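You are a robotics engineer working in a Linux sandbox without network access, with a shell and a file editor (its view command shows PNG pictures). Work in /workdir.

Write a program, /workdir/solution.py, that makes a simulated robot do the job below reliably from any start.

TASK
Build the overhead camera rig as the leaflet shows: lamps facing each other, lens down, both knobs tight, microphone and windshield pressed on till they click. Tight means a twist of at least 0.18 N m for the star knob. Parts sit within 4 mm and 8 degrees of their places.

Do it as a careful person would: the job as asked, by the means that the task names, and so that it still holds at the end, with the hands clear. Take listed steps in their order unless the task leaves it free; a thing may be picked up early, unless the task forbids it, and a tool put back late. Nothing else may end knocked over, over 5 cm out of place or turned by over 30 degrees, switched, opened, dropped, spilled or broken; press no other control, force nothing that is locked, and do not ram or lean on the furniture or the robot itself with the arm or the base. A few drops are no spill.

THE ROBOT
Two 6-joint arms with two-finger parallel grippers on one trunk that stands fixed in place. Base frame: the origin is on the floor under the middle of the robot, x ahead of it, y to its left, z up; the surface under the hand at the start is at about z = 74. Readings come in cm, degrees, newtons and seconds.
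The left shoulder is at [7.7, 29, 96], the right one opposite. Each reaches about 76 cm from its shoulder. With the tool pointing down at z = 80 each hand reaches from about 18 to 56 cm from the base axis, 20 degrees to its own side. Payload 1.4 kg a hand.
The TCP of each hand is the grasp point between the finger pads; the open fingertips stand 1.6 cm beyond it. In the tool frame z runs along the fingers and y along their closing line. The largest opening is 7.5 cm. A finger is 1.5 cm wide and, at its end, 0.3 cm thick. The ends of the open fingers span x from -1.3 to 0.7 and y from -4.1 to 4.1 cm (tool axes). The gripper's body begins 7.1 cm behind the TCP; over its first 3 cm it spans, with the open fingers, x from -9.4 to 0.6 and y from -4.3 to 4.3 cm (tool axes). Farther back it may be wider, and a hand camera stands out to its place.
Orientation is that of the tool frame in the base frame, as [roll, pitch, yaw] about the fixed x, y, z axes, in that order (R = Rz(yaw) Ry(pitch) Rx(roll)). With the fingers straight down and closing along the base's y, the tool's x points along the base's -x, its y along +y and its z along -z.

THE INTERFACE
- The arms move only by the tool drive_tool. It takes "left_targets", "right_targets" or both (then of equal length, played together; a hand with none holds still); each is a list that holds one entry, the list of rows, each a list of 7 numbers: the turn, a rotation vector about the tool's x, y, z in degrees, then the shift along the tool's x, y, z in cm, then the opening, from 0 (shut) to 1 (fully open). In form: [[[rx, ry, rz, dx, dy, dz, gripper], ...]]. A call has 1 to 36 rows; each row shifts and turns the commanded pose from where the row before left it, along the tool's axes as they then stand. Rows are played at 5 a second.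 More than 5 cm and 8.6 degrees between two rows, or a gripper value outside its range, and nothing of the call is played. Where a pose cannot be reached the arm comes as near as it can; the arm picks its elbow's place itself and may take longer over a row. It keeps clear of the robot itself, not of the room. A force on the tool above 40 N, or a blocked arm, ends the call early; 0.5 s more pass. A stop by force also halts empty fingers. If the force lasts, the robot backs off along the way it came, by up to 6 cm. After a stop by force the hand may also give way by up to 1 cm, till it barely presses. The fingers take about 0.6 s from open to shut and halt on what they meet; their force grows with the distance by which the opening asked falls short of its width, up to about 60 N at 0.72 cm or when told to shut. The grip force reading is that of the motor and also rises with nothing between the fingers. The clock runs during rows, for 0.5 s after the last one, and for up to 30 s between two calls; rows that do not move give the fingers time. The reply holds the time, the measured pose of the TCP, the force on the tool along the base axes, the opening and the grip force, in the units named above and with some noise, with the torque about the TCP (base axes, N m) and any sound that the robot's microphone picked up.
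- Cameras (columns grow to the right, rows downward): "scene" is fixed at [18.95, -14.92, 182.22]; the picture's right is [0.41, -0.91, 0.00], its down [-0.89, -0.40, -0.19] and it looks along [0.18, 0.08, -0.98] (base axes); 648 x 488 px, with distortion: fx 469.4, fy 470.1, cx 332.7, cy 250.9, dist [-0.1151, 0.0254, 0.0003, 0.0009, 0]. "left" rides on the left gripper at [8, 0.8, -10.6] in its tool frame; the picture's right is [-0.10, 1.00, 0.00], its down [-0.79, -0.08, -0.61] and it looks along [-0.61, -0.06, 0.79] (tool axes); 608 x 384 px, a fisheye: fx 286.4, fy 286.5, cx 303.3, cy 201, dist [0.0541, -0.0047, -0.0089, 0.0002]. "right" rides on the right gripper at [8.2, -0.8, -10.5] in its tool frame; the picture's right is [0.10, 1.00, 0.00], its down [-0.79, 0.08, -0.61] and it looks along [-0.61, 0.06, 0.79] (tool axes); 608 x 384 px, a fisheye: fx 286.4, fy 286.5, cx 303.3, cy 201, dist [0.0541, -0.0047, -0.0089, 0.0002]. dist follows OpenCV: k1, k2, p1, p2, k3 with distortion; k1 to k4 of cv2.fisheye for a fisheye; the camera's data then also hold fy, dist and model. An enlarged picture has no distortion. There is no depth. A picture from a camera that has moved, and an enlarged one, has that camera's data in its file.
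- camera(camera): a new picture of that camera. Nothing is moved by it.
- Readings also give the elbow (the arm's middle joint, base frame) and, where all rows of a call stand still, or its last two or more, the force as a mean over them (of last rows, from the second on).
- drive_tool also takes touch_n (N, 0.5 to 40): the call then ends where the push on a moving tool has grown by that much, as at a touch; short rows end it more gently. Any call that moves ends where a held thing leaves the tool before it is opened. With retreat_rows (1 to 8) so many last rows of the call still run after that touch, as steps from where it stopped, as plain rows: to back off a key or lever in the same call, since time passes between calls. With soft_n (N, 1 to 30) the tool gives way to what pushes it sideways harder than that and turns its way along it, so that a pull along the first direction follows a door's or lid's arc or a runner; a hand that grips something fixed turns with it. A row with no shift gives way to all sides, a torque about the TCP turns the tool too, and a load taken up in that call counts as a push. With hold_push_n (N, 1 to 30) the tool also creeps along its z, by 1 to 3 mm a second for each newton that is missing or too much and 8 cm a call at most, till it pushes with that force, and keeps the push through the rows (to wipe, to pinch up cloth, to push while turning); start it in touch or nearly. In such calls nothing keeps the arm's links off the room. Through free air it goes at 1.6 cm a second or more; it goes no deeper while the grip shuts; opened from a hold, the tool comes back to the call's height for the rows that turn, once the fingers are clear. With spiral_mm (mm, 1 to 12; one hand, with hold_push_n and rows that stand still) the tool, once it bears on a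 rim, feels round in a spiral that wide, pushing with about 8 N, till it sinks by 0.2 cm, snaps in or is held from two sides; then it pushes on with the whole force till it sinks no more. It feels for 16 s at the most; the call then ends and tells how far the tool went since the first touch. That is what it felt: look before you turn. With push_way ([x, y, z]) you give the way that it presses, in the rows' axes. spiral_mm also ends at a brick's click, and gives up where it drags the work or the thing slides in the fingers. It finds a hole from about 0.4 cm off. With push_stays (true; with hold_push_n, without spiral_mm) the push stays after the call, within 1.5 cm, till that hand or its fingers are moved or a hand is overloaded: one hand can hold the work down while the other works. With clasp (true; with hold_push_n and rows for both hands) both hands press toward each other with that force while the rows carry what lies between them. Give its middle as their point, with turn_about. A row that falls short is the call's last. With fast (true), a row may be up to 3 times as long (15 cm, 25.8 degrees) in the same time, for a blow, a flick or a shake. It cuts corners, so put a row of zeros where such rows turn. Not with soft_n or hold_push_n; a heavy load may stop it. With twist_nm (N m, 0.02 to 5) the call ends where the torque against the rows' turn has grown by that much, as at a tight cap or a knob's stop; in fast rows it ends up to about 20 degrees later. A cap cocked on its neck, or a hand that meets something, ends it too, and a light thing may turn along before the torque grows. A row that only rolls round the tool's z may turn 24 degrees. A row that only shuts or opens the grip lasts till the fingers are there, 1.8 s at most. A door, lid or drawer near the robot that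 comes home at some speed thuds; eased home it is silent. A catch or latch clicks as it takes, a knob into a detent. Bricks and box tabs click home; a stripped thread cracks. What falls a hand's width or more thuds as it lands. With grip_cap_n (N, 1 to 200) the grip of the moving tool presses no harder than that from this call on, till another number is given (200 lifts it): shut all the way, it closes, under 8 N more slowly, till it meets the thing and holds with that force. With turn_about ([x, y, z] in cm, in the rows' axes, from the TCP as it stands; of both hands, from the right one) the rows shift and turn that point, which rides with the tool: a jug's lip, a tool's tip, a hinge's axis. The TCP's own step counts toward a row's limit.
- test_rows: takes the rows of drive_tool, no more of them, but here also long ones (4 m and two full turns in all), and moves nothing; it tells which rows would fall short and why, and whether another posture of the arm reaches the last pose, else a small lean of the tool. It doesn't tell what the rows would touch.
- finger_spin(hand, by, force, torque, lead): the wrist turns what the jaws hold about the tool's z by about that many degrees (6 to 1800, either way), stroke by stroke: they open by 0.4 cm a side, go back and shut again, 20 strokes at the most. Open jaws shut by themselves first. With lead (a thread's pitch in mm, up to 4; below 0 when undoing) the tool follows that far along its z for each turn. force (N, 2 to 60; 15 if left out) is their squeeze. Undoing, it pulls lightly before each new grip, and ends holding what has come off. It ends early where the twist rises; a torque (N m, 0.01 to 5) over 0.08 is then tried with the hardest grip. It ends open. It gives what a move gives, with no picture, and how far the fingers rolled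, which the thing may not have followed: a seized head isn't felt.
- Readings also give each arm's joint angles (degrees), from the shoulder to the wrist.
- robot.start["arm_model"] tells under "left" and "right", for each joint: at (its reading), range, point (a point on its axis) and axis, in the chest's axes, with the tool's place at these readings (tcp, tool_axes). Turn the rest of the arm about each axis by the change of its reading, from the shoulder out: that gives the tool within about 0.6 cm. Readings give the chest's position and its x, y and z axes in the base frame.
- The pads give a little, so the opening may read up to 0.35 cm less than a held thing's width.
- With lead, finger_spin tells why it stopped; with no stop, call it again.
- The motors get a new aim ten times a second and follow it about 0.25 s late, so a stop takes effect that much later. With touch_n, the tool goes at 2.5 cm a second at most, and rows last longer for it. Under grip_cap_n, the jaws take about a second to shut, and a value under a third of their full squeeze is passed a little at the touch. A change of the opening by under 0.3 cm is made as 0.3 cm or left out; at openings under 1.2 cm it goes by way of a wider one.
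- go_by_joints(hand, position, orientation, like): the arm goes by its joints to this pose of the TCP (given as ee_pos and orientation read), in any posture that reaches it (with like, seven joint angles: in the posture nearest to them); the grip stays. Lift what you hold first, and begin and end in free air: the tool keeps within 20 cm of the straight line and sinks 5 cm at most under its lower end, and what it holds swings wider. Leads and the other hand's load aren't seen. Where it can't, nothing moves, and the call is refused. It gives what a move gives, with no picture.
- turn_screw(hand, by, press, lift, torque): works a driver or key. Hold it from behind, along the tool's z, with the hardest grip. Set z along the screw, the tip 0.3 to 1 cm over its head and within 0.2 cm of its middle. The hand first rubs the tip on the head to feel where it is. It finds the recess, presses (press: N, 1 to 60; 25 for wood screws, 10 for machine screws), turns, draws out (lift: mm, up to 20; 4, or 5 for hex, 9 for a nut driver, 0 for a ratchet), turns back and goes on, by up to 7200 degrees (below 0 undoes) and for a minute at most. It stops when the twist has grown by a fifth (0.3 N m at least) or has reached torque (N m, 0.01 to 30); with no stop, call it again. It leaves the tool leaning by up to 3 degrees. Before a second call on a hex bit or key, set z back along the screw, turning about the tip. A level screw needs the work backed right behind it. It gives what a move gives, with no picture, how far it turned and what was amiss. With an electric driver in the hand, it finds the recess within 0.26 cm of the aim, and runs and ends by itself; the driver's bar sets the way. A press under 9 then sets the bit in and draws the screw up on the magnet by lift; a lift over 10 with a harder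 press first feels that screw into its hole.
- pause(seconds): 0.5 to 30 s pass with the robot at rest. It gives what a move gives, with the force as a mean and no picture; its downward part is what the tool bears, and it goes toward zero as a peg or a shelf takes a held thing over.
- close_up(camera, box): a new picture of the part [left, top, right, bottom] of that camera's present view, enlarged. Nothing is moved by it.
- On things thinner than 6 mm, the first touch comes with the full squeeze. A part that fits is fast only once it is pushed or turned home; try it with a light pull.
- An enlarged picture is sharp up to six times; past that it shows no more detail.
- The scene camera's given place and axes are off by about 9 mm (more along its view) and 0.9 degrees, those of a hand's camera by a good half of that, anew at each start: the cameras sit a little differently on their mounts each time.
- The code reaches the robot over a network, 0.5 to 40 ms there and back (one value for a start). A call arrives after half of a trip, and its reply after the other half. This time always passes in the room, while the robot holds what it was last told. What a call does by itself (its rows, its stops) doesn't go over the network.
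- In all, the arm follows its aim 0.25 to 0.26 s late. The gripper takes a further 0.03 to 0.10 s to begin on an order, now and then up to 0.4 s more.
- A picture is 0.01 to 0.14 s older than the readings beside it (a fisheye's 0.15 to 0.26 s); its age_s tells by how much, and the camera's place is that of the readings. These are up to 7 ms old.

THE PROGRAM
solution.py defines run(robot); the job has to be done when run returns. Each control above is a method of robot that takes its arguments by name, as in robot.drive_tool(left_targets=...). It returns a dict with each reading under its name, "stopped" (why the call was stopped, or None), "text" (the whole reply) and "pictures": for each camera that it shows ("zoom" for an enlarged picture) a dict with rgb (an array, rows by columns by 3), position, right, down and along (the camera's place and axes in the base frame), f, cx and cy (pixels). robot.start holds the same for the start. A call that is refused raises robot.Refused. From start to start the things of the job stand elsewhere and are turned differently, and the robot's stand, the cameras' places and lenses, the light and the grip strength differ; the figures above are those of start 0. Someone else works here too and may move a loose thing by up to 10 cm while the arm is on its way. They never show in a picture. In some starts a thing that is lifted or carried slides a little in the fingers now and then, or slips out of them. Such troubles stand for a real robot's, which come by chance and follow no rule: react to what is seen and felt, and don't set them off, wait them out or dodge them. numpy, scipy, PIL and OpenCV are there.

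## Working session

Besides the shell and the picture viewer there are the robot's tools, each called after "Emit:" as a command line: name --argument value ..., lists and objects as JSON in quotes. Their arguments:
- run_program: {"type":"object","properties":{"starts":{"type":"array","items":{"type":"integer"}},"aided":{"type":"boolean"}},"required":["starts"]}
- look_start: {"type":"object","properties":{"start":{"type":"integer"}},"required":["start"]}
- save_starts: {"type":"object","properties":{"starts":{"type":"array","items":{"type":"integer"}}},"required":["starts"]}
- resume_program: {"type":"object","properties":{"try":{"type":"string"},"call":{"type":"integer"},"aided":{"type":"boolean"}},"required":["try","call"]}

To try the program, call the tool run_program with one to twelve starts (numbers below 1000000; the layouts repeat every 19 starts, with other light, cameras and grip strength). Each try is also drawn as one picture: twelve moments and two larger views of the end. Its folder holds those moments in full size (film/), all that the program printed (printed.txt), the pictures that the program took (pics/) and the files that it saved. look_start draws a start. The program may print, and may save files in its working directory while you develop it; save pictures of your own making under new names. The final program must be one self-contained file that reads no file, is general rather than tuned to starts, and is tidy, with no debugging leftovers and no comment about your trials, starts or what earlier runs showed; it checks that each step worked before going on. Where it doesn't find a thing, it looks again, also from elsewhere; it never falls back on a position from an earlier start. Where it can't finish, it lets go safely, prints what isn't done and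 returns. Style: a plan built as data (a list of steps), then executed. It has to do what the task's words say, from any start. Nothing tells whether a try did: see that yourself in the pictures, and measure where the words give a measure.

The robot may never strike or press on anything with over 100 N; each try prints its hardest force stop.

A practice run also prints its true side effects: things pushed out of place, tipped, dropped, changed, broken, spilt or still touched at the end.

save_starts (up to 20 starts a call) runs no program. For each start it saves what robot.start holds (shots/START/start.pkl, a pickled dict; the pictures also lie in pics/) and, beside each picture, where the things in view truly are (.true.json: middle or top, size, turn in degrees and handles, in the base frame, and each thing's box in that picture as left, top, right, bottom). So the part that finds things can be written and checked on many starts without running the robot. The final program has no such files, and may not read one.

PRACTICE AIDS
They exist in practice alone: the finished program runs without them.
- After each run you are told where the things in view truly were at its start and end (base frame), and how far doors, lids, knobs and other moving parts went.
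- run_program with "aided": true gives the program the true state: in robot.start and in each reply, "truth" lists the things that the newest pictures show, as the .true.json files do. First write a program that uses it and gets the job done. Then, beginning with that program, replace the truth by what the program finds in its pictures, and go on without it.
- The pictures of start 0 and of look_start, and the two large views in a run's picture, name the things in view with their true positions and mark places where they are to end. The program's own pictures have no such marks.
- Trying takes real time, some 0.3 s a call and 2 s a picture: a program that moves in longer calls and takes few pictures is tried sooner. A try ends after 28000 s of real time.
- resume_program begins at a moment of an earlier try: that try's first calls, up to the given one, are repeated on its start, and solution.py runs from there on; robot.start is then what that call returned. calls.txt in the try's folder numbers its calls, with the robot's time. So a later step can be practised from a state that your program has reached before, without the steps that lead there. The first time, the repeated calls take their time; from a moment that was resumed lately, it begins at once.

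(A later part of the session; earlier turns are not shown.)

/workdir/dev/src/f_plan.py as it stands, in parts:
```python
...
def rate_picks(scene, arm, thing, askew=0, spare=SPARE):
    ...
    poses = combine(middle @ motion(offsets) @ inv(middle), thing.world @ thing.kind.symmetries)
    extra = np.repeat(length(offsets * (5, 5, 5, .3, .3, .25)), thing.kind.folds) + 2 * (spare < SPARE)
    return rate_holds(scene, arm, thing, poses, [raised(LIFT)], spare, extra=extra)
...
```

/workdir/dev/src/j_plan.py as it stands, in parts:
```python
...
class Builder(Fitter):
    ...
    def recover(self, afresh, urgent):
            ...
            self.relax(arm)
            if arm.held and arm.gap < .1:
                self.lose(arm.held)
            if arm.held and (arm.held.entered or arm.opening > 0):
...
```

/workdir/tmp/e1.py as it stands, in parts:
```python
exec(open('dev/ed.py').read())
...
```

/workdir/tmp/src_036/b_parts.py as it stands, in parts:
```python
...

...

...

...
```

View /workdir/tmp/sn.png

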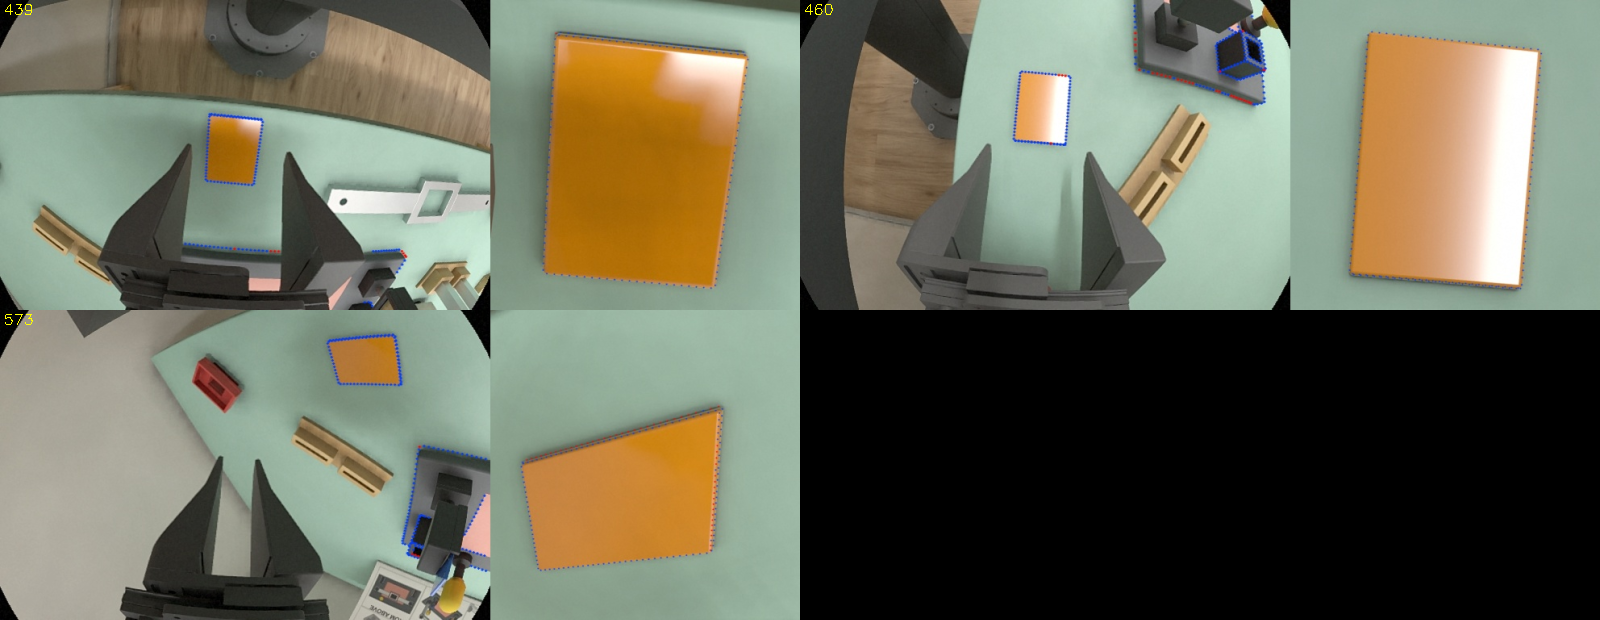

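```bash
cd /workdir && export OMP_NUM_THREADS=1 && rm -f dev/trial.py && python - <<'E'
exec(open('dev/ed.py').read())
sub('e_find.py',"""    'plate': ((-1, -.15), (.15, .27), (.08, .19))}""","""    'plate': ((-1, -.15), (.15, .27), (.08, .19)), 'orange': ((-1.3, 1), (.3, 1.3), (-3.5, -.13))}""")
sub('b_parts.py',"""(0, 5.8))]}), [like], 2, [rx(90)],""","""(0, 5.8))]}), [colour, 'pale'], 2, [rx(90)],""")
sub('b_parts.py',"""lead=.65, push=17) for colour, like in (('blue', 'blue'), ('orange', 'wood'))]""","""lead=.65, push=17, reversible=True) for colour in ('blue', 'orange')]""")
sub('b_parts.py',"""
    def __post_init__(self):
        self.symmetries = rz(np.arange(self.folds) * 360 / self.folds)
""","""    reversible: bool = False    # whether it is the same upside down

    def __post_init__(self):
        self.symmetries = rz(np.arange(self.folds) * 360 / self.folds)
        if self.reversible:
            self.symmetries = combine([UPRIGHT, at(z=self.shape.high[2]) @ INVERTED], self.symmetries)
""")
sub('f_plan.py',"thing.kind.folds) + 2 * (spare < SPARE)","len(thing.kind.symmetries)) + 2 * (spare < SPARE)")
sub('j_plan.py',"""            if arm.held and arm.gap < .1:
                self.lose(arm.held)
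""","""            if arm.held and arm.opening == 0:
                self.shut(arm, arm.held.kind.squeeze)
            if arm.held and arm.gap < .1:
                self.lose(arm.held)
""")
E
grep -n "def combine" -A5 dev/src/a_geom.py; grep -n "def nearest_pose" -A6 dev/src/a_geom.py
cat > tmp/q1.py <<'E'
exec(open('/workdir/dev/lib.py').read())
for run,n,cp,kind in (('037_start180',432,383,ORANGE_FILTER),('037_start180',522,522,ORANGE_FILTER),('037_start180',570,573,ORANGE_FILTER)):
    b=restore(f'runs/{run}/cp_{cp}.pkl')[0]
    views=restore(f'runs/{run}/survey_{n}.pkl')
    for v in views:
        seen=v.classes[...,9]>0
        hidden=lambda view,arms: 1.-seen
        v.classes=classify(v,None)
    ev=Evidence(views,b.rig,b.foreign)
    for t in b.scene.things:
        t.shape=t.kind.shape
        if t.kind is not kind: ev.take(t)
    print(n,[(round(float(s),2),p[0][:2,3].round()) for s,p in ev.guesses(kind)][:4])
b=restore('runs/037_start180/cp_573.pkl')[0]
for t in b.scene.things: t.shape=t.kind.shape
step=PLAN[5]; thing=Thing(ORANGE_FILTER,at(27.7,-19.2,74.15)@rx(90),None,on_table); print(thing.middle, b.letdowns); b.scene.things.append(thing)
seat=b.seat_for(step).world; G,w,c=thing.kind.holds
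for arm in b.arms:
    P=rate_picks(b.scene,arm,thing); S=rate_seats(b.scene,arm,thing,seat); print(arm.name,P.cost.min(),S.cost.min(),(P.cost+S.cost).min(), [round(float(angle_between(G[i][:3,2],-UP))) for i in np.flatnonzero(np.isfinite(P.cost))])
leg=plan_carry(b.scene,thing,seat); print(leg.cost,leg.stopover)
E
python tmp/q1.py
```

```text
105:def combine(A, B):
106-    """Every pose of A followed by every pose of B."""
107-    return (np.reshape(A, (-1, 1, 4, 4)) @ np.reshape(B, (1, -1, 4, 4))).reshape(-1, 4, 4)
108-
109-
110-def grid(*axes):
101:def nearest_pose(poses, T):
102-    return poses[length(delta(poses, T)).argmin()]
103-
104-
105-def combine(A, B):
106-    """Every pose of A followed by every pose of B."""
107-    return (np.reshape(A, (-1, 1, 4, 4)) @ np.reshape(B, (1, -1, 4, 4))).reshape(-1, 4, 4)
432 [(0.74, array([28., -8.])), (0.43, array([31., -7.])), (0.39, array([ 20., -10.])), (0.38, array([ 30., -13.]))]
522 [(0.69, array([ 28., -20.])), (0.47, array([ 28., -17.])), (0.41, array([ 31., -28.])), (0.34, array([ 24., -27.]))]
570 [(0.75, array([ 28., -19.])), (0.47, array([ 27., -28.])), (0.44, array([ 25., -17.])), (0.37, array([ 33., -18.]))]
[ 27.7  -22.1   74.15] [(Kind(name='orange filter', shape=<__main__.Shape object at 0x7fbb5799b020>, colours=['orange', 'pale'], folds=2, rests=[array([[ 1.  ,  0.  ,  0.  ,  0.  ],
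       [ 0.  ,  0.  , -1.  ,  2.9 ],
       [ 0.  ,  1.  ,  0.  ,  0.15],
       [ 0.  ,  0.  ,  0.  ,  1.  ]])], grasps=[(array([[1. , 0. , 0. , 0. ],
       [0. , 1. , 0. , 0. ],
       [0. , 0. , 1. , 4.6],
       [0. , 0. , 0. , 1. ]]), 0.3, 0.0), (array([[ 1.  ,  0.  ,  0.09, -0.03],
       [ 0.  ,  1.  ,  0.  ,  0.  ],
       [-0.09,  0.  ,  1.  ,  4.6 ],
       [ 0.  ,  0.  ,  0.  ,  1.  ]]), 0.3, 0.0), (array([[ 0.98,  0.  ,  0.17, -0.07],
       [ 0.  ,  1.  ,  0.  ,  0.  ],
       [-0.17,  0.  ,  0.98,  4.61],
       [ 0.  ,  0.  ,  0.  ,  1.  ]]), 0.3, 0.0), (array([[ 0.97,  0.  ,  0.26, -0.1 ],
       [ 0.  ,  1.  ,  0.  ,  0.  ],
       [-0.26,  0.  ,  0.97,  4.61],
       [ 0.  ,  0.  ,  0.  ,  1.  ]]), 0.3, 0.0), (array([[ 0.94,  0.  ,  0.34, -0.14],
       [ 0.  ,  1.  ,  0.  ,  0.  ],
       [-0.34,  0.  ,  0.94,  4.62],
       [ 0.  ,  0.  ,  0.  ,  1.  ]]), 0.3, 0.0), (array([[ 0.91,  0.  ,  0.42, -0.17],
       [ 0.  ,  1.  ,  0.  ,  0.  ],
       [-0.42,  0.  ,  0.91,  4.64],
       [ 0.  ,  0.  ,  0.  ,  1.  ]]), 0.3, 0.0), (array([[ 0.87,  0.  ,  0.5 , -0.2 ],
       [ 0.  ,  1.  ,  0.  ,  0.  ],
       [-0.5 ,  0.  ,  0.87,  4.65],
       [ 0.  ,  0.  ,  0.  ,  1.  ]]), 0.3, 0.0), (array([[ 0.82,  0.  ,  0.57, -0.23],
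       [ 0.  ,  1.  ,  0.  ,  0.  ],
       [-0.57,  0.  ,  0.82,  4.67],
       [ 0.  ,  0.  ,  0.  ,  1.  ]]), 0.3, 0.0), (array([[ 0.77,  0.  ,  0.64, -0.26],
       [ 0.  ,  1.  ,  0.  ,  0.  ],
       [-0.64,  0.  ,  0.77,  4.69],
       [ 0.  ,  0.  ,  0.  ,  1.  ]]), 0.3, 0.0), (array([[ 0.71,  0.  ,  0.71, -0.28],
       [ 0.  ,  1.  ,  0.  ,  0.  ],
       [-0.71,  0.  ,  0.71,  4.72],
       [ 0.  ,  0.  ,  0.  ,  1.  ]]), 0.3, 0.0), (array([[ 0.64,  0.  ,  0.77, -0.31],
       [ 0.  ,  1.  ,  0.  ,  0.  ],
       [-0.77,  0.  ,  0.64,  4.74],
       [ 0.  ,  0.  ,  0.  ,  1.  ]]), 0.3, 0.0), (array([[ 0.57,  0.  ,  0.82, -0.33],
       [ 0.  ,  1.  ,  0.  ,  0.  ],
       [-0.82,  0.  ,  0.57,  4.77],
       [ 0.  ,  0.  ,  0.  ,  1.  ]]), 0.3, 0.0), (array([[ 0.5 ,  0.  ,  0.87, -0.35],
       [ 0.  ,  1.  ,  0.  ,  0.  ],
       [-0.87,  0.  ,  0.5 ,  4.8 ],
       [ 0.  ,  0.  ,  0.  ,  1.  ]]), 0.3, 0.0), (array([[ 0.42,  0.  ,  0.91, -0.36],
       [ 0.  ,  1.  ,  0.  ,  0.  ],
       [-0.91,  0.  ,  0.42,  4.83],
       [ 0.  ,  0.  ,  0.  ,  1.  ]]), 0.3, 0.0), (array([[ 0.34,  0.  ,  0.94, -0.38],
       [ 0.  ,  1.  ,  0.  ,  0.  ],
       [-0.94,  0.  ,  0.34,  4.86],
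       [ 0.  ,  0.  ,  0.  ,  1.  ]]), 0.3, 0.0), (array([[ 0.26,  0.  ,  0.97, -0.39],
       [ 0.  ,  1.  ,  0.  ,  0.  ],
       [-0.97,  0.  ,  0.26,  4.9 ],
       [ 0.  ,  0.  ,  0.  ,  1.  ]]), 0.3, 0.0), (array([[ 0.17,  0.  ,  0.98, -0.39],
       [ 0.  ,  1.  ,  0.  ,  0.  ],
       [-0.98,  0.  ,  0.17,  4.93],
       [ 0.  ,  0.  ,  0.  ,  1.  ]]), 0.3, 0.0), (array([[ 0.09,  0.  ,  1.  , -0.4 ],
       [ 0.  ,  1.  ,  0.  ,  0.  ],
       [-1.  ,  0.  ,  0.09,  4.97],
       [ 0.  ,  0.  ,  0.  ,  1.  ]]), 0.3, 0.0), (array([[ 0. ,  0. ,  1. , -0.4],
       [ 0. ,  1. ,  0. ,  0. ],
       [-1. ,  0. ,  0. ,  5.1],
       [ 0. ,  0. ,  0. ,  1. ]]), 0.3, 0.0), (array([[-0.09,  0.  ,  1.  , -0.4 ],
       [ 0.  ,  1.  ,  0.  ,  0.  ],
       [-1.  ,  0.  , -0.09,  5.24],
       [ 0.  ,  0.  ,  0.  ,  1.  ]]), 0.3, 0.0), (array([[-0.17,  0.  ,  0.98, -0.39],
       [ 0.  ,  1.  ,  0.  ,  0.  ],
       [-0.98,  0.  , -0.17,  5.37],
       [ 0.  ,  0.  ,  0.  ,  1.  ]]), 0.3, 0.0), (array([[-0.26,  0.  ,  0.97, -0.39],
       [ 0.  ,  1.  ,  0.  ,  0.  ],
       [-0.97,  0.  , -0.26,  5.49],
       [ 0.  ,  0.  ,  0.  ,  1.  ]]), 0.3, 0.0), (array([[-0.34,  0.  ,  0.94, -0.38],
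       [ 0.  ,  1.  ,  0.  ,  0.  ],
       [-0.94,  0.  , -0.34,  5.61],
       [ 0.  ,  0.  ,  0.  ,  1.  ]]), 0.3, 0.0), (array([[-0.42,  0.  ,  0.91, -0.36],
       [ 0.  ,  1.  ,  0.  ,  0.  ],
       [-0.91,  0.  , -0.42,  5.72],
       [ 0.  ,  0.  ,  0.  ,  1.  ]]), 0.3, 0.0), (array([[-0.5 ,  0.  ,  0.87, -0.35],
       [ 0.  ,  1.  ,  0.  ,  0.  ],
       [-0.87,  0.  , -0.5 ,  5.82],
       [ 0.  ,  0.  ,  0.  ,  1.  ]]), 0.3, 0.0), (array([[-0.57,  0.  ,  0.82, -0.33],
       [ 0.  ,  1.  ,  0.  ,  0.  ],
       [-0.82,  0.  , -0.57,  5.91],
       [ 0.  ,  0.  ,  0.  ,  1.  ]]), 0.3, 0.0), (array([[-0.64,  0.  ,  0.77, -0.31],
       [ 0.  ,  1.  ,  0.  ,  0.  ],
       [-0.77,  0.  , -0.64,  5.99],
       [ 0.  ,  0.  ,  0.  ,  1.  ]]), 0.3, 0.0), (array([[-0.71,  0.  ,  0.71, -0.28],
       [ 0.  ,  1.  ,  0.  ,  0.  ],
       [-0.71,  0.  , -0.71,  6.06],
       [ 0.  ,  0.  ,  0.  ,  1.  ]]), 0.3, 0.0), (array([[-0.77,  0.  ,  0.64, -0.26],
       [ 0.  ,  1.  ,  0.  ,  0.  ],
       [-0.64,  0.  , -0.77,  6.11],
       [ 0.  ,  0.  ,  0.  ,  1.  ]]), 0.3, 0.0), (array([[-0.82,  0.  ,  0.57, -0.23],
       [ 0.  ,  1.  ,  0.  ,  0.  ],
       [-0.57,  0.  , -0.82,  6.15],
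       [ 0.  ,  0.  ,  0.  ,  1.  ]]), 0.3, 0.0), (array([[-0.87,  0.  ,  0.5 , -0.2 ],
       [ 0.  ,  1.  ,  0.  ,  0.  ],
       [-0.5 ,  0.  , -0.87,  6.19],
       [ 0.  ,  0.  ,  0.  ,  1.  ]]), 0.3, 0.0), (array([[-0.91,  0.  ,  0.42, -0.17],
       [ 0.  ,  1.  ,  0.  ,  0.  ],
       [-0.42,  0.  , -0.91,  6.2 ],
       [ 0.  ,  0.  ,  0.  ,  1.  ]]), 0.3, 0.0), (array([[-0.94,  0.  ,  0.34, -0.14],
       [ 0.  ,  1.  ,  0.  ,  0.  ],
       [-0.34,  0.  , -0.94,  6.21],
       [ 0.  ,  0.  ,  0.  ,  1.  ]]), 0.3, 0.0), (array([[-0.97,  0.  ,  0.26, -0.1 ],
       [ 0.  ,  1.  ,  0.  ,  0.  ],
       [-0.26,  0.  , -0.97,  6.2 ],
       [ 0.  ,  0.  ,  0.  ,  1.  ]]), 0.3, 0.0), (array([[-0.98,  0.  ,  0.17, -0.07],
       [ 0.  ,  1.  ,  0.  ,  0.  ],
       [-0.17,  0.  , -0.98,  6.18],
       [ 0.  ,  0.  ,  0.  ,  1.  ]]), 0.3, 0.0), (array([[-1.  ,  0.  ,  0.09, -0.03],
       [ 0.  ,  1.  ,  0.  ,  0.  ],
       [-0.09,  0.  , -1.  ,  6.15],
       [ 0.  ,  0.  ,  0.  ,  1.  ]]), 0.3, 0.0), (array([[-1. ,  0. ,  0. , -0. ],
       [ 0. ,  1. ,  0. ,  0. ],
       [-0. ,  0. , -1. ,  6.1],
       [ 0. ,  0. ,  0. ,  1. ]]), 0.3, 0.0), (array([[-1.  ,  0.  , -0.09,  0.03],
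       [ 0.  ,  1.  ,  0.  ,  0.  ],
       [ 0.09,  0.  , -1.  ,  6.16],
       [ 0.  ,  0.  ,  0.  ,  1.  ]]), 0.3, 0.0), (array([[-0.98,  0.  , -0.17,  0.07],
       [ 0.  ,  1.  ,  0.  ,  0.  ],
       [ 0.17,  0.  , -0.98,  6.21],
       [ 0.  ,  0.  ,  0.  ,  1.  ]]), 0.3, 0.0), (array([[-0.97,  0.  , -0.26,  0.1 ],
       [ 0.  ,  1.  ,  0.  ,  0.  ],
       [ 0.26,  0.  , -0.97,  6.24],
       [ 0.  ,  0.  ,  0.  ,  1.  ]]), 0.3, 0.0), (array([[-0.94,  0.  , -0.34,  0.14],
       [ 0.  ,  1.  ,  0.  ,  0.  ],
       [ 0.34,  0.  , -0.94,  6.26],
       [ 0.  ,  0.  ,  0.  ,  1.  ]]), 0.3, 0.0), (array([[-0.91,  0.  , -0.42,  0.17],
       [ 0.  ,  1.  ,  0.  ,  0.  ],
       [ 0.42,  0.  , -0.91,  6.27],
       [ 0.  ,  0.  ,  0.  ,  1.  ]]), 0.3, 0.0), (array([[-0.87,  0.  , -0.5 ,  0.2 ],
       [ 0.  ,  1.  ,  0.  ,  0.  ],
       [ 0.5 ,  0.  , -0.87,  6.26],
       [ 0.  ,  0.  ,  0.  ,  1.  ]]), 0.3, 0.0), (array([[-0.82,  0.  , -0.57,  0.23],
       [ 0.  ,  1.  ,  0.  ,  0.  ],
       [ 0.57,  0.  , -0.82,  6.24],
       [ 0.  ,  0.  ,  0.  ,  1.  ]]), 0.3, 0.0), (array([[-0.77,  0.  , -0.64,  0.26],
       [ 0.  ,  1.  ,  0.  ,  0.  ],
       [ 0.64,  0.  , -0.77,  6.21],
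       [ 0.  ,  0.  ,  0.  ,  1.  ]]), 0.3, 0.0), (array([[-0.71,  0.  , -0.71,  0.28],
       [ 0.  ,  1.  ,  0.  ,  0.  ],
       [ 0.71,  0.  , -0.71,  6.16],
       [ 0.  ,  0.  ,  0.  ,  1.  ]]), 0.3, 0.0), (array([[-0.64,  0.  , -0.77,  0.31],
       [ 0.  ,  1.  ,  0.  ,  0.  ],
       [ 0.77,  0.  , -0.64,  6.1 ],
       [ 0.  ,  0.  ,  0.  ,  1.  ]]), 0.3, 0.0), (array([[-0.57,  0.  , -0.82,  0.33],
       [ 0.  ,  1.  ,  0.  ,  0.  ],
       [ 0.82,  0.  , -0.57,  6.03],
       [ 0.  ,  0.  ,  0.  ,  1.  ]]), 0.3, 0.0), (array([[-0.5 ,  0.  , -0.87,  0.35],
       [ 0.  ,  1.  ,  0.  ,  0.  ],
       [ 0.87,  0.  , -0.5 ,  5.95],
       [ 0.  ,  0.  ,  0.  ,  1.  ]]), 0.3, 0.0), (array([[-0.42,  0.  , -0.91,  0.36],
       [ 0.  ,  1.  ,  0.  ,  0.  ],
       [ 0.91,  0.  , -0.42,  5.86],
       [ 0.  ,  0.  ,  0.  ,  1.  ]]), 0.3, 0.0), (array([[-0.34,  0.  , -0.94,  0.38],
       [ 0.  ,  1.  ,  0.  ,  0.  ],
       [ 0.94,  0.  , -0.34,  5.75],
       [ 0.  ,  0.  ,  0.  ,  1.  ]]), 0.3, 0.0), (array([[-0.26,  0.  , -0.97,  0.39],
       [ 0.  ,  1.  ,  0.  ,  0.  ],
       [ 0.97,  0.  , -0.26,  5.64],
       [ 0.  ,  0.  ,  0.  ,  1.  ]]), 0.3, 0.0), (array([[-0.17,  0.  , -0.98,  0.39],
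       [ 0.  ,  1.  ,  0.  ,  0.  ],
       [ 0.98,  0.  , -0.17,  5.52],
       [ 0.  ,  0.  ,  0.  ,  1.  ]]), 0.3, 0.0), (array([[-0.09,  0.  , -1.  ,  0.4 ],
       [ 0.  ,  1.  ,  0.  ,  0.  ],
       [ 1.  ,  0.  , -0.09,  5.39],
       [ 0.  ,  0.  ,  0.  ,  1.  ]]), 0.3, 0.0), (array([[-0.  ,  0.  , -1.  ,  0.4 ],
       [ 0.  ,  1.  ,  0.  ,  0.  ],
       [ 1.  ,  0.  , -0.  ,  5.25],
       [ 0.  ,  0.  ,  0.  ,  1.  ]]), 0.3, 0.0), (array([[ 0.09,  0.  , -1.  ,  0.4 ],
       [ 0.  ,  1.  ,  0.  ,  0.  ],
       [ 1.  ,  0.  ,  0.09,  5.11],
       [ 0.  ,  0.  ,  0.  ,  1.  ]]), 0.3, 0.0), (array([[ 0.17,  0.  , -0.98,  0.39],
       [ 0.  ,  1.  ,  0.  ,  0.  ],
       [ 0.98,  0.  ,  0.17,  4.96],
       [ 0.  ,  0.  ,  0.  ,  1.  ]]), 0.3, 0.0), (array([[ 0.26,  0.  , -0.97,  0.39],
       [ 0.  ,  1.  ,  0.  ,  0.  ],
       [ 0.97,  0.  ,  0.26,  4.9 ],
       [ 0.  ,  0.  ,  0.  ,  1.  ]]), 0.3, 0.0), (array([[ 0.34,  0.  , -0.94,  0.38],
       [ 0.  ,  1.  ,  0.  ,  0.  ],
       [ 0.94,  0.  ,  0.34,  4.86],
       [ 0.  ,  0.  ,  0.  ,  1.  ]]), 0.3, 0.0), (array([[ 0.42,  0.  , -0.91,  0.36],
       [ 0.  ,  1.  ,  0.  ,  0.  ],
       [ 0.91,  0.  ,  0.42,  4.83],
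       [ 0.  ,  0.  ,  0.  ,  1.  ]]), 0.3, 0.0), (array([[ 0.5 ,  0.  , -0.87,  0.35],
       [ 0.  ,  1.  ,  0.  ,  0.  ],
       [ 0.87,  0.  ,  0.5 ,  4.8 ],
       [ 0.  ,  0.  ,  0.  ,  1.  ]]), 0.3, 0.0), (array([[ 0.57,  0.  , -0.82,  0.33],
       [ 0.  ,  1.  ,  0.  ,  0.  ],
       [ 0.82,  0.  ,  0.57,  4.77],
       [ 0.  ,  0.  ,  0.  ,  1.  ]]), 0.3, 0.0), (array([[ 0.64,  0.  , -0.77,  0.31],
       [ 0.  ,  1.  ,  0.  ,  0.  ],
       [ 0.77,  0.  ,  0.64,  4.74],
       [ 0.  ,  0.  ,  0.  ,  1.  ]]), 0.3, 0.0), (array([[ 0.71,  0.  , -0.71,  0.28],
       [ 0.  ,  1.  ,  0.  ,  0.  ],
       [ 0.71,  0.  ,  0.71,  4.72],
       [ 0.  ,  0.  ,  0.  ,  1.  ]]), 0.3, 0.0), (array([[ 0.77,  0.  , -0.64,  0.26],
       [ 0.  ,  1.  ,  0.  ,  0.  ],
       [ 0.64,  0.  ,  0.77,  4.69],
       [ 0.  ,  0.  ,  0.  ,  1.  ]]), 0.3, 0.0), (array([[ 0.82,  0.  , -0.57,  0.23],
       [ 0.  ,  1.  ,  0.  ,  0.  ],
       [ 0.57,  0.  ,  0.82,  4.67],
       [ 0.  ,  0.  ,  0.  ,  1.  ]]), 0.3, 0.0), (array([[ 0.87,  0.  , -0.5 ,  0.2 ],
       [ 0.  ,  1.  ,  0.  ,  0.  ],
       [ 0.5 ,  0.  ,  0.87,  4.65],
       [ 0.  ,  0.  ,  0.  ,  1.  ]]), 0.3, 0.0), (array([[ 0.91,  0.  , -0.42,  0.17],
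       [ 0.  ,  1.  ,  0.  ,  0.  ],
       [ 0.42,  0.  ,  0.91,  4.64],
       [ 0.  ,  0.  ,  0.  ,  1.  ]]), 0.3, 0.0), (array([[ 0.94,  0.  , -0.34,  0.14],
       [ 0.  ,  1.  ,  0.  ,  0.  ],
       [ 0.34,  0.  ,  0.94,  4.62],
       [ 0.  ,  0.  ,  0.  ,  1.  ]]), 0.3, 0.0), (array([[ 0.97,  0.  , -0.26,  0.1 ],
       [ 0.  ,  1.  ,  0.  ,  0.  ],
       [ 0.26,  0.  ,  0.97,  4.61],
       [ 0.  ,  0.  ,  0.  ,  1.  ]]), 0.3, 0.0), (array([[ 0.98,  0.  , -0.17,  0.07],
       [ 0.  ,  1.  ,  0.  ,  0.  ],
       [ 0.17,  0.  ,  0.98,  4.61],
       [ 0.  ,  0.  ,  0.  ,  1.  ]]), 0.3, 0.0), (array([[ 1.  ,  0.  , -0.09,  0.03],
       [ 0.  ,  1.  ,  0.  ,  0.  ],
       [ 0.09,  0.  ,  1.  ,  4.6 ],
       [ 0.  ,  0.  ,  0.  ,  1.  ]]), 0.3, 0.0), (array([[ 0. , -1. ,  0. ,  0. ],
       [ 1. ,  0. ,  0. ,  0. ],
       [ 0. ,  0. ,  1. ,  4.6],
       [ 0. ,  0. ,  0. ,  1. ]]), 4.2, 4), (array([[ 0.  , -1.  ,  0.  , -0.  ],
       [ 1.  ,  0.  ,  0.09, -0.03],
       [-0.09,  0.  ,  1.  ,  4.6 ],
       [ 0.  ,  0.  ,  0.  ,  1.  ]]), 4.2, 4), (array([[ 0.  , -1.  ,  0.  , -0.  ],
       [ 0.98,  0.  ,  0.17, -0.07],
       [-0.17,  0.  ,  0.98,  4.61],
       [ 0.  ,  0.  ,  0.  ,  1.  ]]), 4.2, 4), (array([[ 0.  , -1.  ,  0.  , -0.  ],
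       [ 0.97,  0.  ,  0.26, -0.1 ],
       [-0.26,  0.  ,  0.97,  4.61],
       [ 0.  ,  0.  ,  0.  ,  1.  ]]), 4.2, 4), (array([[ 0.  , -1.  ,  0.  , -0.  ],
       [ 0.94,  0.  ,  0.34, -0.14],
       [-0.34,  0.  ,  0.94,  4.62],
       [ 0.  ,  0.  ,  0.  ,  1.  ]]), 4.2, 4), (array([[ 0.  , -1.  ,  0.  , -0.  ],
       [ 0.91,  0.  ,  0.42, -0.17],
       [-0.42,  0.  ,  0.91,  4.64],
       [ 0.  ,  0.  ,  0.  ,  1.  ]]), 4.2, 4), (array([[ 0.  , -1.  ,  0.  , -0.  ],
       [ 0.87,  0.  ,  0.5 , -0.2 ],
       [-0.5 ,  0.  ,  0.87,  4.65],
       [ 0.  ,  0.  ,  0.  ,  1.  ]]), 4.2, 4), (array([[ 0.  , -1.  ,  0.  , -0.  ],
       [ 0.82,  0.  ,  0.57, -0.23],
       [-0.57,  0.  ,  0.82,  4.67],
       [ 0.  ,  0.  ,  0.  ,  1.  ]]), 4.2, 4), (array([[ 0.  , -1.  ,  0.  , -0.  ],
       [ 0.77,  0.  ,  0.64, -0.26],
       [-0.64,  0.  ,  0.77,  4.69],
       [ 0.  ,  0.  ,  0.  ,  1.  ]]), 4.2, 4), (array([[ 0.  , -1.  ,  0.  , -0.  ],
       [ 0.71,  0.  ,  0.71, -0.28],
       [-0.71,  0.  ,  0.71,  4.72],
       [ 0.  ,  0.  ,  0.  ,  1.  ]]), 4.2, 4), (array([[ 0.  , -1.  ,  0.  , -0.  ],
       [ 0.64,  0.  ,  0.77, -0.31],
       [-0.77,  0.  ,  0.64,  4.74],
       [ 0.  ,  0.  ,  0.  ,  1.  ]]), 4.2, 4), (array([[ 0.  , -1.  ,  0.  , -0.  ],
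       [ 0.57,  0.  ,  0.82, -0.33],
       [-0.82,  0.  ,  0.57,  4.77],
       [ 0.  ,  0.  ,  0.  ,  1.  ]]), 4.2, 4), (array([[ 0.  , -1.  ,  0.  , -0.  ],
       [ 0.5 ,  0.  ,  0.87, -0.35],
       [-0.87,  0.  ,  0.5 ,  4.8 ],
       [ 0.  ,  0.  ,  0.  ,  1.  ]]), 4.2, 4), (array([[ 0.  , -1.  ,  0.  , -0.  ],
       [ 0.42,  0.  ,  0.91, -0.36],
       [-0.91,  0.  ,  0.42,  4.83],
       [ 0.  ,  0.  ,  0.  ,  1.  ]]), 4.2, 4), (array([[ 0.  , -1.  ,  0.  , -0.  ],
< truncated lines 279-395 >
...  0.  ,  1.  ]]), 4.2, 4), (array([[-0.  , -1.  , -0.  ,  0.  ],
       [-0.09,  0.  , -1.  ,  0.4 ],
       [ 1.  ,  0.  , -0.09,  5.14],
       [ 0.  ,  0.  ,  0.  ,  1.  ]]), 4.2, 4), (array([[-0. , -1. , -0. ,  0. ],
       [-0. ,  0. , -1. ,  0.4],
       [ 1. ,  0. , -0. ,  5. ],
       [ 0. ,  0. ,  0. ,  1. ]]), 4.2, 4), (array([[ 0.  , -1.  , -0.  ,  0.  ],
       [ 0.09,  0.  , -1.  ,  0.4 ],
       [ 1.  ,  0.  ,  0.09,  4.97],
       [ 0.  ,  0.  ,  0.  ,  1.  ]]), 4.2, 4), (array([[ 0.  , -1.  , -0.  ,  0.  ],
       [ 0.17,  0.  , -0.98,  0.39],
       [ 0.98,  0.  ,  0.17,  4.93],
       [ 0.  ,  0.  ,  0.  ,  1.  ]]), 4.2, 4), (array([[ 0.  , -1.  , -0.  ,  0.  ],
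       [ 0.26,  0.  , -0.97,  0.39],
       [ 0.97,  0.  ,  0.26,  4.9 ],
       [ 0.  ,  0.  ,  0.  ,  1.  ]]), 4.2, 4), (array([[ 0.  , -1.  , -0.  ,  0.  ],
       [ 0.34,  0.  , -0.94,  0.38],
       [ 0.94,  0.  ,  0.34,  4.86],
       [ 0.  ,  0.  ,  0.  ,  1.  ]]), 4.2, 4), (array([[ 0.  , -1.  , -0.  ,  0.  ],
       [ 0.42,  0.  , -0.91,  0.36],
       [ 0.91,  0.  ,  0.42,  4.83],
       [ 0.  ,  0.  ,  0.  ,  1.  ]]), 4.2, 4), (array([[ 0.  , -1.  , -0.  ,  0.  ],
       [ 0.5 ,  0.  , -0.87,  0.35],
       [ 0.87,  0.  ,  0.5 ,  4.8 ],
       [ 0.  ,  0.  ,  0.  ,  1.  ]]), 4.2, 4), (array([[ 0.  , -1.  , -0.  ,  0.  ],
       [ 0.57,  0.  , -0.82,  0.33],
       [ 0.82,  0.  ,  0.57,  4.77],
       [ 0.  ,  0.  ,  0.  ,  1.  ]]), 4.2, 4), (array([[ 0.  , -1.  , -0.  ,  0.  ],
       [ 0.64,  0.  , -0.77,  0.31],
       [ 0.77,  0.  ,  0.64,  4.74],
       [ 0.  ,  0.  ,  0.  ,  1.  ]]), 4.2, 4), (array([[ 0.  , -1.  , -0.  ,  0.  ],
       [ 0.71,  0.  , -0.71,  0.28],
       [ 0.71,  0.  ,  0.71,  4.72],
       [ 0.  ,  0.  ,  0.  ,  1.  ]]), 4.2, 4), (array([[ 0.  , -1.  , -0.  ,  0.  ],
       [ 0.77,  0.  , -0.64,  0.26],
       [ 0.64,  0.  ,  0.77,  4.69],
       [ 0.  ,  0.  ,  0.  ,  1.  ]]), 4.2, 4), (array([[ 0.  , -1.  , -0.  ,  0.  ],
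       [ 0.82,  0.  , -0.57,  0.23],
       [ 0.57,  0.  ,  0.82,  4.67],
       [ 0.  ,  0.  ,  0.  ,  1.  ]]), 4.2, 4), (array([[ 0.  , -1.  , -0.  ,  0.  ],
       [ 0.87,  0.  , -0.5 ,  0.2 ],
       [ 0.5 ,  0.  ,  0.87,  4.65],
       [ 0.  ,  0.  ,  0.  ,  1.  ]]), 4.2, 4), (array([[ 0.  , -1.  , -0.  ,  0.  ],
       [ 0.91,  0.  , -0.42,  0.17],
       [ 0.42,  0.  ,  0.91,  4.64],
       [ 0.  ,  0.  ,  0.  ,  1.  ]]), 4.2, 4), (array([[ 0.  , -1.  , -0.  ,  0.  ],
       [ 0.94,  0.  , -0.34,  0.14],
       [ 0.34,  0.  ,  0.94,  4.62],
       [ 0.  ,  0.  ,  0.  ,  1.  ]]), 4.2, 4), (array([[ 0.  , -1.  , -0.  ,  0.  ],
       [ 0.97,  0.  , -0.26,  0.1 ],
       [ 0.26,  0.  ,  0.97,  4.61],
       [ 0.  ,  0.  ,  0.  ,  1.  ]]), 4.2, 4), (array([[ 0.  , -1.  , -0.  ,  0.  ],
       [ 0.98,  0.  , -0.17,  0.07],
       [ 0.17,  0.  ,  0.98,  4.61],
       [ 0.  ,  0.  ,  0.  ,  1.  ]]), 4.2, 4), (array([[ 0.  , -1.  , -0.  ,  0.  ],
       [ 1.  ,  0.  , -0.09,  0.03],
       [ 0.09,  0.  ,  1.  ,  4.6 ],
       [ 0.  ,  0.  ,  0.  ,  1.  ]]), 4.2, 4), (array([[ 0. , -1. ,  0. ,  0. ],
       [ 1. ,  0. ,  0. ,  0. ],
       [ 0. ,  0. ,  1. ,  4.6],
       [ 0. ,  0. ,  0. ,  1. ]]), 4.2, 15), (array([[ 0.  , -1.  ,  0.  , -0.  ],
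       [ 1.  ,  0.  ,  0.09, -0.69],
       [-0.09,  0.  ,  1.  ,  4.6 ],
       [ 0.  ,  0.  ,  0.  ,  1.  ]]), 4.2, 15), (array([[ 0.  , -1.  ,  0.  , -0.  ],
       [ 0.98,  0.  ,  0.17, -0.82],
       [-0.17,  0.  ,  0.98,  4.61],
       [ 0.  ,  0.  ,  0.  ,  1.  ]]), 4.2, 15), (array([[ 0.  , -1.  ,  0.  , -0.  ],
       [ 0.97,  0.  ,  0.26, -0.94],
       [-0.26,  0.  ,  0.97,  4.61],
       [ 0.  ,  0.  ,  0.  ,  1.  ]]), 4.2, 15), (array([[ 0.  , -1.  ,  0.  , -0.  ],
       [ 0.94,  0.  ,  0.34, -1.06],
       [-0.34,  0.  ,  0.94,  4.62],
       [ 0.  ,  0.  ,  0.  ,  1.  ]]), 4.2, 15), (array([[ 0.  , -1.  ,  0.  , -0.  ],
       [ 0.91,  0.  ,  0.42, -1.17],
       [-0.42,  0.  ,  0.91,  4.64],
       [ 0.  ,  0.  ,  0.  ,  1.  ]]), 4.2, 15), (array([[ 0.  , -1.  ,  0.  , -0.  ],
       [ 0.87,  0.  ,  0.5 , -1.27],
       [-0.5 ,  0.  ,  0.87,  4.65],
       [ 0.  ,  0.  ,  0.  ,  1.  ]]), 4.2, 15), (array([[ 0.  , -1.  ,  0.  , -0.  ],
       [ 0.82,  0.  ,  0.57, -1.36],
       [-0.57,  0.  ,  0.82,  4.67],
       [ 0.  ,  0.  ,  0.  ,  1.  ]]), 4.2, 15), (array([[ 0.  , -1.  ,  0.  , -0.  ],
       [ 0.77,  0.  ,  0.64, -1.44],
       [-0.64,  0.  ,  0.77,  4.69],
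       [ 0.  ,  0.  ,  0.  ,  1.  ]]), 4.2, 15), (array([[ 0.  , -1.  ,  0.  , -0.  ],
       [ 0.71,  0.  ,  0.71, -1.51],
       [-0.71,  0.  ,  0.71,  4.72],
       [ 0.  ,  0.  ,  0.  ,  1.  ]]), 4.2, 15), (array([[ 0.  , -1.  ,  0.  , -0.  ],
       [ 0.64,  0.  ,  0.77, -1.56],
       [-0.77,  0.  ,  0.64,  4.74],
       [ 0.  ,  0.  ,  0.  ,  1.  ]]), 4.2, 15), (array([[ 0.  , -1.  ,  0.  , -0.  ],
       [ 0.57,  0.  ,  0.82, -1.6 ],
       [-0.82,  0.  ,  0.57,  4.77],
       [ 0.  ,  0.  ,  0.  ,  1.  ]]), 4.2, 15), (array([[ 0.  , -1.  ,  0.  , -0.  ],
       [ 0.5 ,  0.  ,  0.87, -1.64],
       [-0.87,  0.  ,  0.5 ,  4.8 ],
       [ 0.  ,  0.  ,  0.  ,  1.  ]]), 4.2, 15), (array([[ 0.  , -1.  ,  0.  , -0.  ],
       [ 0.42,  0.  ,  0.91, -1.65],
       [-0.91,  0.  ,  0.42,  4.83],
       [ 0.  ,  0.  ,  0.  ,  1.  ]]), 4.2, 15), (array([[ 0.  , -1.  ,  0.  , -0.  ],
       [ 0.34,  0.  ,  0.94, -1.66],
       [-0.94,  0.  ,  0.34,  4.86],
       [ 0.  ,  0.  ,  0.  ,  1.  ]]), 4.2, 15), (array([[ 0.  , -1.  ,  0.  , -0.  ],
       [ 0.26,  0.  ,  0.97, -1.65],
       [-0.97,  0.  ,  0.26,  4.9 ],
       [ 0.  ,  0.  ,  0.  ,  1.  ]]), 4.2, 15), (array([[ 0.  , -1.  ,  0.  , -0.  ],
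       [ 0.17,  0.  ,  0.98, -1.63],
       [-0.98,  0.  ,  0.17,  4.93],
       [ 0.  ,  0.  ,  0.  ,  1.  ]]), 4.2, 15), (array([[ 0.  , -1.  ,  0.  , -0.  ],
       [ 0.09,  0.  ,  1.  , -1.6 ],
       [-1.  ,  0.  ,  0.09,  4.97],
       [ 0.  ,  0.  ,  0.  ,  1.  ]]), 4.2, 15), (array([[ 0.  , -1.  ,  0.  , -0.  ],
       [ 0.  ,  0.  ,  1.  , -1.55],
       [-1.  ,  0.  ,  0.  ,  5.  ],
       [ 0.  ,  0.  ,  0.  ,  1.  ]]), 4.2, 15), (array([[-0.  , -1.  ,  0.  , -0.  ],
       [-0.09,  0.  ,  1.  , -1.61],
       [-1.  ,  0.  , -0.09,  5.03],
       [ 0.  ,  0.  ,  0.  ,  1.  ]]), 4.2, 15), (array([[-0.  , -1.  ,  0.  , -0.  ],
       [-0.17,  0.  ,  0.98, -1.66],
       [-0.98,  0.  , -0.17,  5.12],
       [ 0.  ,  0.  ,  0.  ,  1.  ]]), 4.2, 15), (array([[-0.  , -1.  ,  0.  , -0.  ],
       [-0.26,  0.  ,  0.97, -1.69],
       [-0.97,  0.  , -0.26,  5.24],
       [ 0.  ,  0.  ,  0.  ,  1.  ]]), 4.2, 15), (array([[-0.  , -1.  ,  0.  , -0.  ],
       [-0.34,  0.  ,  0.94, -1.71],
       [-0.94,  0.  , -0.34,  5.36],
       [ 0.  ,  0.  ,  0.  ,  1.  ]]), 4.2, 15), (array([[-0.  , -1.  ,  0.  , -0.  ],
       [-0.42,  0.  ,  0.91, -1.72],
       [-0.91,  0.  , -0.42,  5.47],
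       [ 0.  ,  0.  ,  0.  ,  1.  ]]), 4.2, 15), (array([[-0.  , -1.  ,  0.  , -0.  ],
       [-0.5 ,  0.  ,  0.87, -1.71],
       [-0.87,  0.  , -0.5 ,  5.57],
       [ 0.  ,  0.  ,  0.  ,  1.  ]]), 4.2, 15), (array([[-0.  , -1.  ,  0.  , -0.  ],
       [-0.57,  0.  ,  0.82, -1.69],
       [-0.82,  0.  , -0.57,  5.66],
       [ 0.  ,  0.  ,  0.  ,  1.  ]]), 4.2, 15), (array([[-0.  , -1.  ,  0.  , -0.  ],
       [-0.64,  0.  ,  0.77, -1.66],
       [-0.77,  0.  , -0.64,  5.74],
       [ 0.  ,  0.  ,  0.  ,  1.  ]]), 4.2, 15), (array([[-0.  , -1.  ,  0.  , -0.  ],
       [-0.71,  0.  ,  0.71, -1.61],
       [-0.71,  0.  , -0.71,  5.81],
       [ 0.  ,  0.  ,  0.  ,  1.  ]]), 4.2, 15), (array([[-0.  , -1.  ,  0.  , -0.  ],
       [-0.77,  0.  ,  0.64, -1.55],
       [-0.64,  0.  , -0.77,  5.86],
       [ 0.  ,  0.  ,  0.  ,  1.  ]]), 4.2, 15), (array([[-0.  , -1.  ,  0.  , -0.  ],
       [-0.82,  0.  ,  0.57, -1.48],
       [-0.57,  0.  , -0.82,  5.9 ],
       [ 0.  ,  0.  ,  0.  ,  1.  ]]), 4.2, 15), (array([[-0.  , -1.  ,  0.  , -0.  ],
       [-0.87,  0.  ,  0.5 , -1.4 ],
       [-0.5 ,  0.  , -0.87,  5.94],
       [ 0.  ,  0.  ,  0.  ,  1.  ]]), 4.2, 15), (array([[-0.  , -1.  ,  0.  , -0.  ],
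       [-0.91,  0.  ,  0.42, -1.31],
       [-0.42,  0.  , -0.91,  5.95],
       [ 0.  ,  0.  ,  0.  ,  1.  ]]), 4.2, 15), (array([[-0.  , -1.  ,  0.  , -0.  ],
       [-0.94,  0.  ,  0.34, -1.2 ],
       [-0.34,  0.  , -0.94,  5.96],
       [ 0.  ,  0.  ,  0.  ,  1.  ]]), 4.2, 15), (array([[-0.  , -1.  ,  0.  , -0.  ],
       [-0.97,  0.  ,  0.26, -1.09],
       [-0.26,  0.  , -0.97,  5.95],
       [ 0.  ,  0.  ,  0.  ,  1.  ]]), 4.2, 15), (array([[-0.  , -1.  ,  0.  , -0.  ],
       [-0.98,  0.  ,  0.17, -0.97],
       [-0.17,  0.  , -0.98,  5.93],
       [ 0.  ,  0.  ,  0.  ,  1.  ]]), 4.2, 15), (array([[-0.  , -1.  ,  0.  , -0.  ],
       [-1.  ,  0.  ,  0.09, -0.84],
       [-0.09,  0.  , -1.  ,  5.9 ],
       [ 0.  ,  0.  ,  0.  ,  1.  ]]), 4.2, 15), (array([[-0.  , -1.  ,  0.  , -0.  ],
       [-1.  ,  0.  ,  0.  , -0.  ],
       [-0.  ,  0.  , -1.  ,  5.85],
       [ 0.  ,  0.  ,  0.  ,  1.  ]]), 4.2, 15), (array([[-0.  , -1.  , -0.  ,  0.  ],
       [-1.  ,  0.  , -0.09,  0.69],
       [ 0.09,  0.  , -1.  ,  5.91],
       [ 0.  ,  0.  ,  0.  ,  1.  ]]), 4.2, 15), (array([[-0.  , -1.  , -0.  ,  0.  ],
       [-0.98,  0.  , -0.17,  0.82],
       [ 0.17,  0.  , -0.98,  5.96],
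       [ 0.  ,  0.  ,  0.  ,  1.  ]]), 4.2, 15), (array([[-0.  , -1.  , -0.  ,  0.  ],
       [-0.97,  0.  , -0.26,  0.94],
       [ 0.26,  0.  , -0.97,  5.99],
       [ 0.  ,  0.  ,  0.  ,  1.  ]]), 4.2, 15), (array([[-0.  , -1.  , -0.  ,  0.  ],
       [-0.94,  0.  , -0.34,  1.06],
       [ 0.34,  0.  , -0.94,  6.01],
       [ 0.  ,  0.  ,  0.  ,  1.  ]]), 4.2, 15), (array([[-0.  , -1.  , -0.  ,  0.  ],
       [-0.91,  0.  , -0.42,  1.17],
       [ 0.42,  0.  , -0.91,  6.02],
       [ 0.  ,  0.  ,  0.  ,  1.  ]]), 4.2, 15), (array([[-0.  , -1.  , -0.  ,  0.  ],
       [-0.87,  0.  , -0.5 ,  1.27],
       [ 0.5 ,  0.  , -0.87,  6.01],
       [ 0.  ,  0.  ,  0.  ,  1.  ]]), 4.2, 15), (array([[-0.  , -1.  , -0.  ,  0.  ],
       [-0.82,  0.  , -0.57,  1.36],
       [ 0.57,  0.  , -0.82,  5.99],
       [ 0.  ,  0.  ,  0.  ,  1.  ]]), 4.2, 15), (array([[-0.  , -1.  , -0.  ,  0.  ],
       [-0.77,  0.  , -0.64,  1.44],
       [ 0.64,  0.  , -0.77,  5.96],
       [ 0.  ,  0.  ,  0.  ,  1.  ]]), 4.2, 15), (array([[-0.  , -1.  , -0.  ,  0.  ],
       [-0.71,  0.  , -0.71,  1.51],
       [ 0.71,  0.  , -0.71,  5.91],
       [ 0.  ,  0.  ,  0.  ,  1.  ]]), 4.2, 15), (array([[-0.  , -1.  , -0.  ,  0.  ],
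       [-0.64,  0.  , -0.77,  1.56],
       [ 0.77,  0.  , -0.64,  5.85],
       [ 0.  ,  0.  ,  0.  ,  1.  ]]), 4.2, 15), (array([[-0.  , -1.  , -0.  ,  0.  ],
       [-0.57,  0.  , -0.82,  1.6 ],
       [ 0.82,  0.  , -0.57,  5.78],
       [ 0.  ,  0.  ,  0.  ,  1.  ]]), 4.2, 15), (array([[-0.  , -1.  , -0.  ,  0.  ],
       [-0.5 ,  0.  , -0.87,  1.64],
       [ 0.87,  0.  , -0.5 ,  5.7 ],
       [ 0.  ,  0.  ,  0.  ,  1.  ]]), 4.2, 15), (array([[-0.  , -1.  , -0.  ,  0.  ],
       [-0.42,  0.  , -0.91,  1.65],
       [ 0.91,  0.  , -0.42,  5.61],
       [ 0.  ,  0.  ,  0.  ,  1.  ]]), 4.2, 15), (array([[-0.  , -1.  , -0.  ,  0.  ],
       [-0.34,  0.  , -0.94,  1.66],
       [ 0.94,  0.  , -0.34,  5.5 ],
       [ 0.  ,  0.  ,  0.  ,  1.  ]]), 4.2, 15), (array([[-0.  , -1.  , -0.  ,  0.  ],
       [-0.26,  0.  , -0.97,  1.65],
       [ 0.97,  0.  , -0.26,  5.39],
       [ 0.  ,  0.  ,  0.  ,  1.  ]]), 4.2, 15), (array([[-0.  , -1.  , -0.  ,  0.  ],
       [-0.17,  0.  , -0.98,  1.63],
       [ 0.98,  0.  , -0.17,  5.27],
       [ 0.  ,  0.  ,  0.  ,  1.  ]]), 4.2, 15), (array([[-0.  , -1.  , -0.  ,  0.  ],
       [-0.09,  0.  , -1.  ,  1.6 ],
       [ 1.  ,  0.  , -0.09,  5.14],
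       [ 0.  ,  0.  ,  0.  ,  1.  ]]), 4.2, 15), (array([[-0.  , -1.  , -0.  ,  0.  ],
       [-0.  ,  0.  , -1.  ,  1.55],
       [ 1.  ,  0.  , -0.  ,  5.  ],
       [ 0.  ,  0.  ,  0.  ,  1.  ]]), 4.2, 15), (array([[ 0.  , -1.  , -0.  ,  0.  ],
       [ 0.09,  0.  , -1.  ,  1.61],
       [ 1.  ,  0.  ,  0.09,  4.97],
       [ 0.  ,  0.  ,  0.  ,  1.  ]]), 4.2, 15), (array([[ 0.  , -1.  , -0.  ,  0.  ],
       [ 0.17,  0.  , -0.98,  1.66],
       [ 0.98,  0.  ,  0.17,  4.93],
       [ 0.  ,  0.  ,  0.  ,  1.  ]]), 4.2, 15), (array([[ 0.  , -1.  , -0.  ,  0.  ],
       [ 0.26,  0.  , -0.97,  1.69],
       [ 0.97,  0.  ,  0.26,  4.9 ],
       [ 0.  ,  0.  ,  0.  ,  1.  ]]), 4.2, 15), (array([[ 0.  , -1.  , -0.  ,  0.  ],
       [ 0.34,  0.  , -0.94,  1.71],
       [ 0.94,  0.  ,  0.34,  4.86],
       [ 0.  ,  0.  ,  0.  ,  1.  ]]), 4.2, 15), (array([[ 0.  , -1.  , -0.  ,  0.  ],
       [ 0.42,  0.  , -0.91,  1.72],
       [ 0.91,  0.  ,  0.42,  4.83],
       [ 0.  ,  0.  ,  0.  ,  1.  ]]), 4.2, 15), (array([[ 0.  , -1.  , -0.  ,  0.  ],
       [ 0.5 ,  0.  , -0.87,  1.71],
       [ 0.87,  0.  ,  0.5 ,  4.8 ],
       [ 0.  ,  0.  ,  0.  ,  1.  ]]), 4.2, 15), (array([[ 0.  , -1.  , -0.  ,  0.  ],
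       [ 0.57,  0.  , -0.82,  1.69],
       [ 0.82,  0.  ,  0.57,  4.77],
       [ 0.  ,  0.  ,  0.  ,  1.  ]]), 4.2, 15), (array([[ 0.  , -1.  , -0.  ,  0.  ],
       [ 0.64,  0.  , -0.77,  1.66],
       [ 0.77,  0.  ,  0.64,  4.74],
       [ 0.  ,  0.  ,  0.  ,  1.  ]]), 4.2, 15), (array([[ 0.  , -1.  , -0.  ,  0.  ],
       [ 0.71,  0.  , -0.71,  1.61],
       [ 0.71,  0.  ,  0.71,  4.72],
       [ 0.  ,  0.  ,  0.  ,  1.  ]]), 4.2, 15), (array([[ 0.  , -1.  , -0.  ,  0.  ],
       [ 0.77,  0.  , -0.64,  1.55],
       [ 0.64,  0.  ,  0.77,  4.69],
       [ 0.  ,  0.  ,  0.  ,  1.  ]]), 4.2, 15), (array([[ 0.  , -1.  , -0.  ,  0.  ],
       [ 0.82,  0.  , -0.57,  1.48],
       [ 0.57,  0.  ,  0.82,  4.67],
       [ 0.  ,  0.  ,  0.  ,  1.  ]]), 4.2, 15), (array([[ 0.  , -1.  , -0.  ,  0.  ],
       [ 0.87,  0.  , -0.5 ,  1.4 ],
       [ 0.5 ,  0.  ,  0.87,  4.65],
       [ 0.  ,  0.  ,  0.  ,  1.  ]]), 4.2, 15), (array([[ 0.  , -1.  , -0.  ,  0.  ],
       [ 0.91,  0.  , -0.42,  1.31],
       [ 0.42,  0.  ,  0.91,  4.64],
       [ 0.  ,  0.  ,  0.  ,  1.  ]]), 4.2, 15), (array([[ 0.  , -1.  , -0.  ,  0.  ],
       [ 0.94,  0.  , -0.34,  1.2 ],
       [ 0.34,  0.  ,  0.94,  4.62],
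       [ 0.  ,  0.  ,  0.  ,  1.  ]]), 4.2, 15), (array([[ 0.  , -1.  , -0.  ,  0.  ],
       [ 0.97,  0.  , -0.26,  1.09],
       [ 0.26,  0.  ,  0.97,  4.61],
       [ 0.  ,  0.  ,  0.  ,  1.  ]]), 4.2, 15), (array([[ 0.  , -1.  , -0.  ,  0.  ],
       [ 0.98,  0.  , -0.17,  0.97],
       [ 0.17,  0.  ,  0.98,  4.61],
       [ 0.  ,  0.  ,  0.  ,  1.  ]]), 4.2, 15), (array([[ 0.  , -1.  , -0.  ,  0.  ],
       [ 1.  ,  0.  , -0.09,  0.84],
       [ 0.09,  0.  ,  1.  ,  4.6 ],
       [ 0.  ,  0.  ,  0.  ,  1.  ]]), 4.2, 15)], squeeze=30, depth=3.9, lead=0.65, push=17, clicks=False, mouths=(0,), corner=(), reversible=True), array([ 27.79, -22.24,  74.14]))]
left 2.801598534783162 1.383109024598137 inf [135, 130, 125, 120, 115, 45, 50, 55, 60, 65, 70, 75]
right 2.8208474675723747 1.4373064628408048 inf [100, 95, 90, 85, 80, 75, 70, 65, 60, 55, 95, 100, 105, 110, 115, 120, 125]
inf None
```

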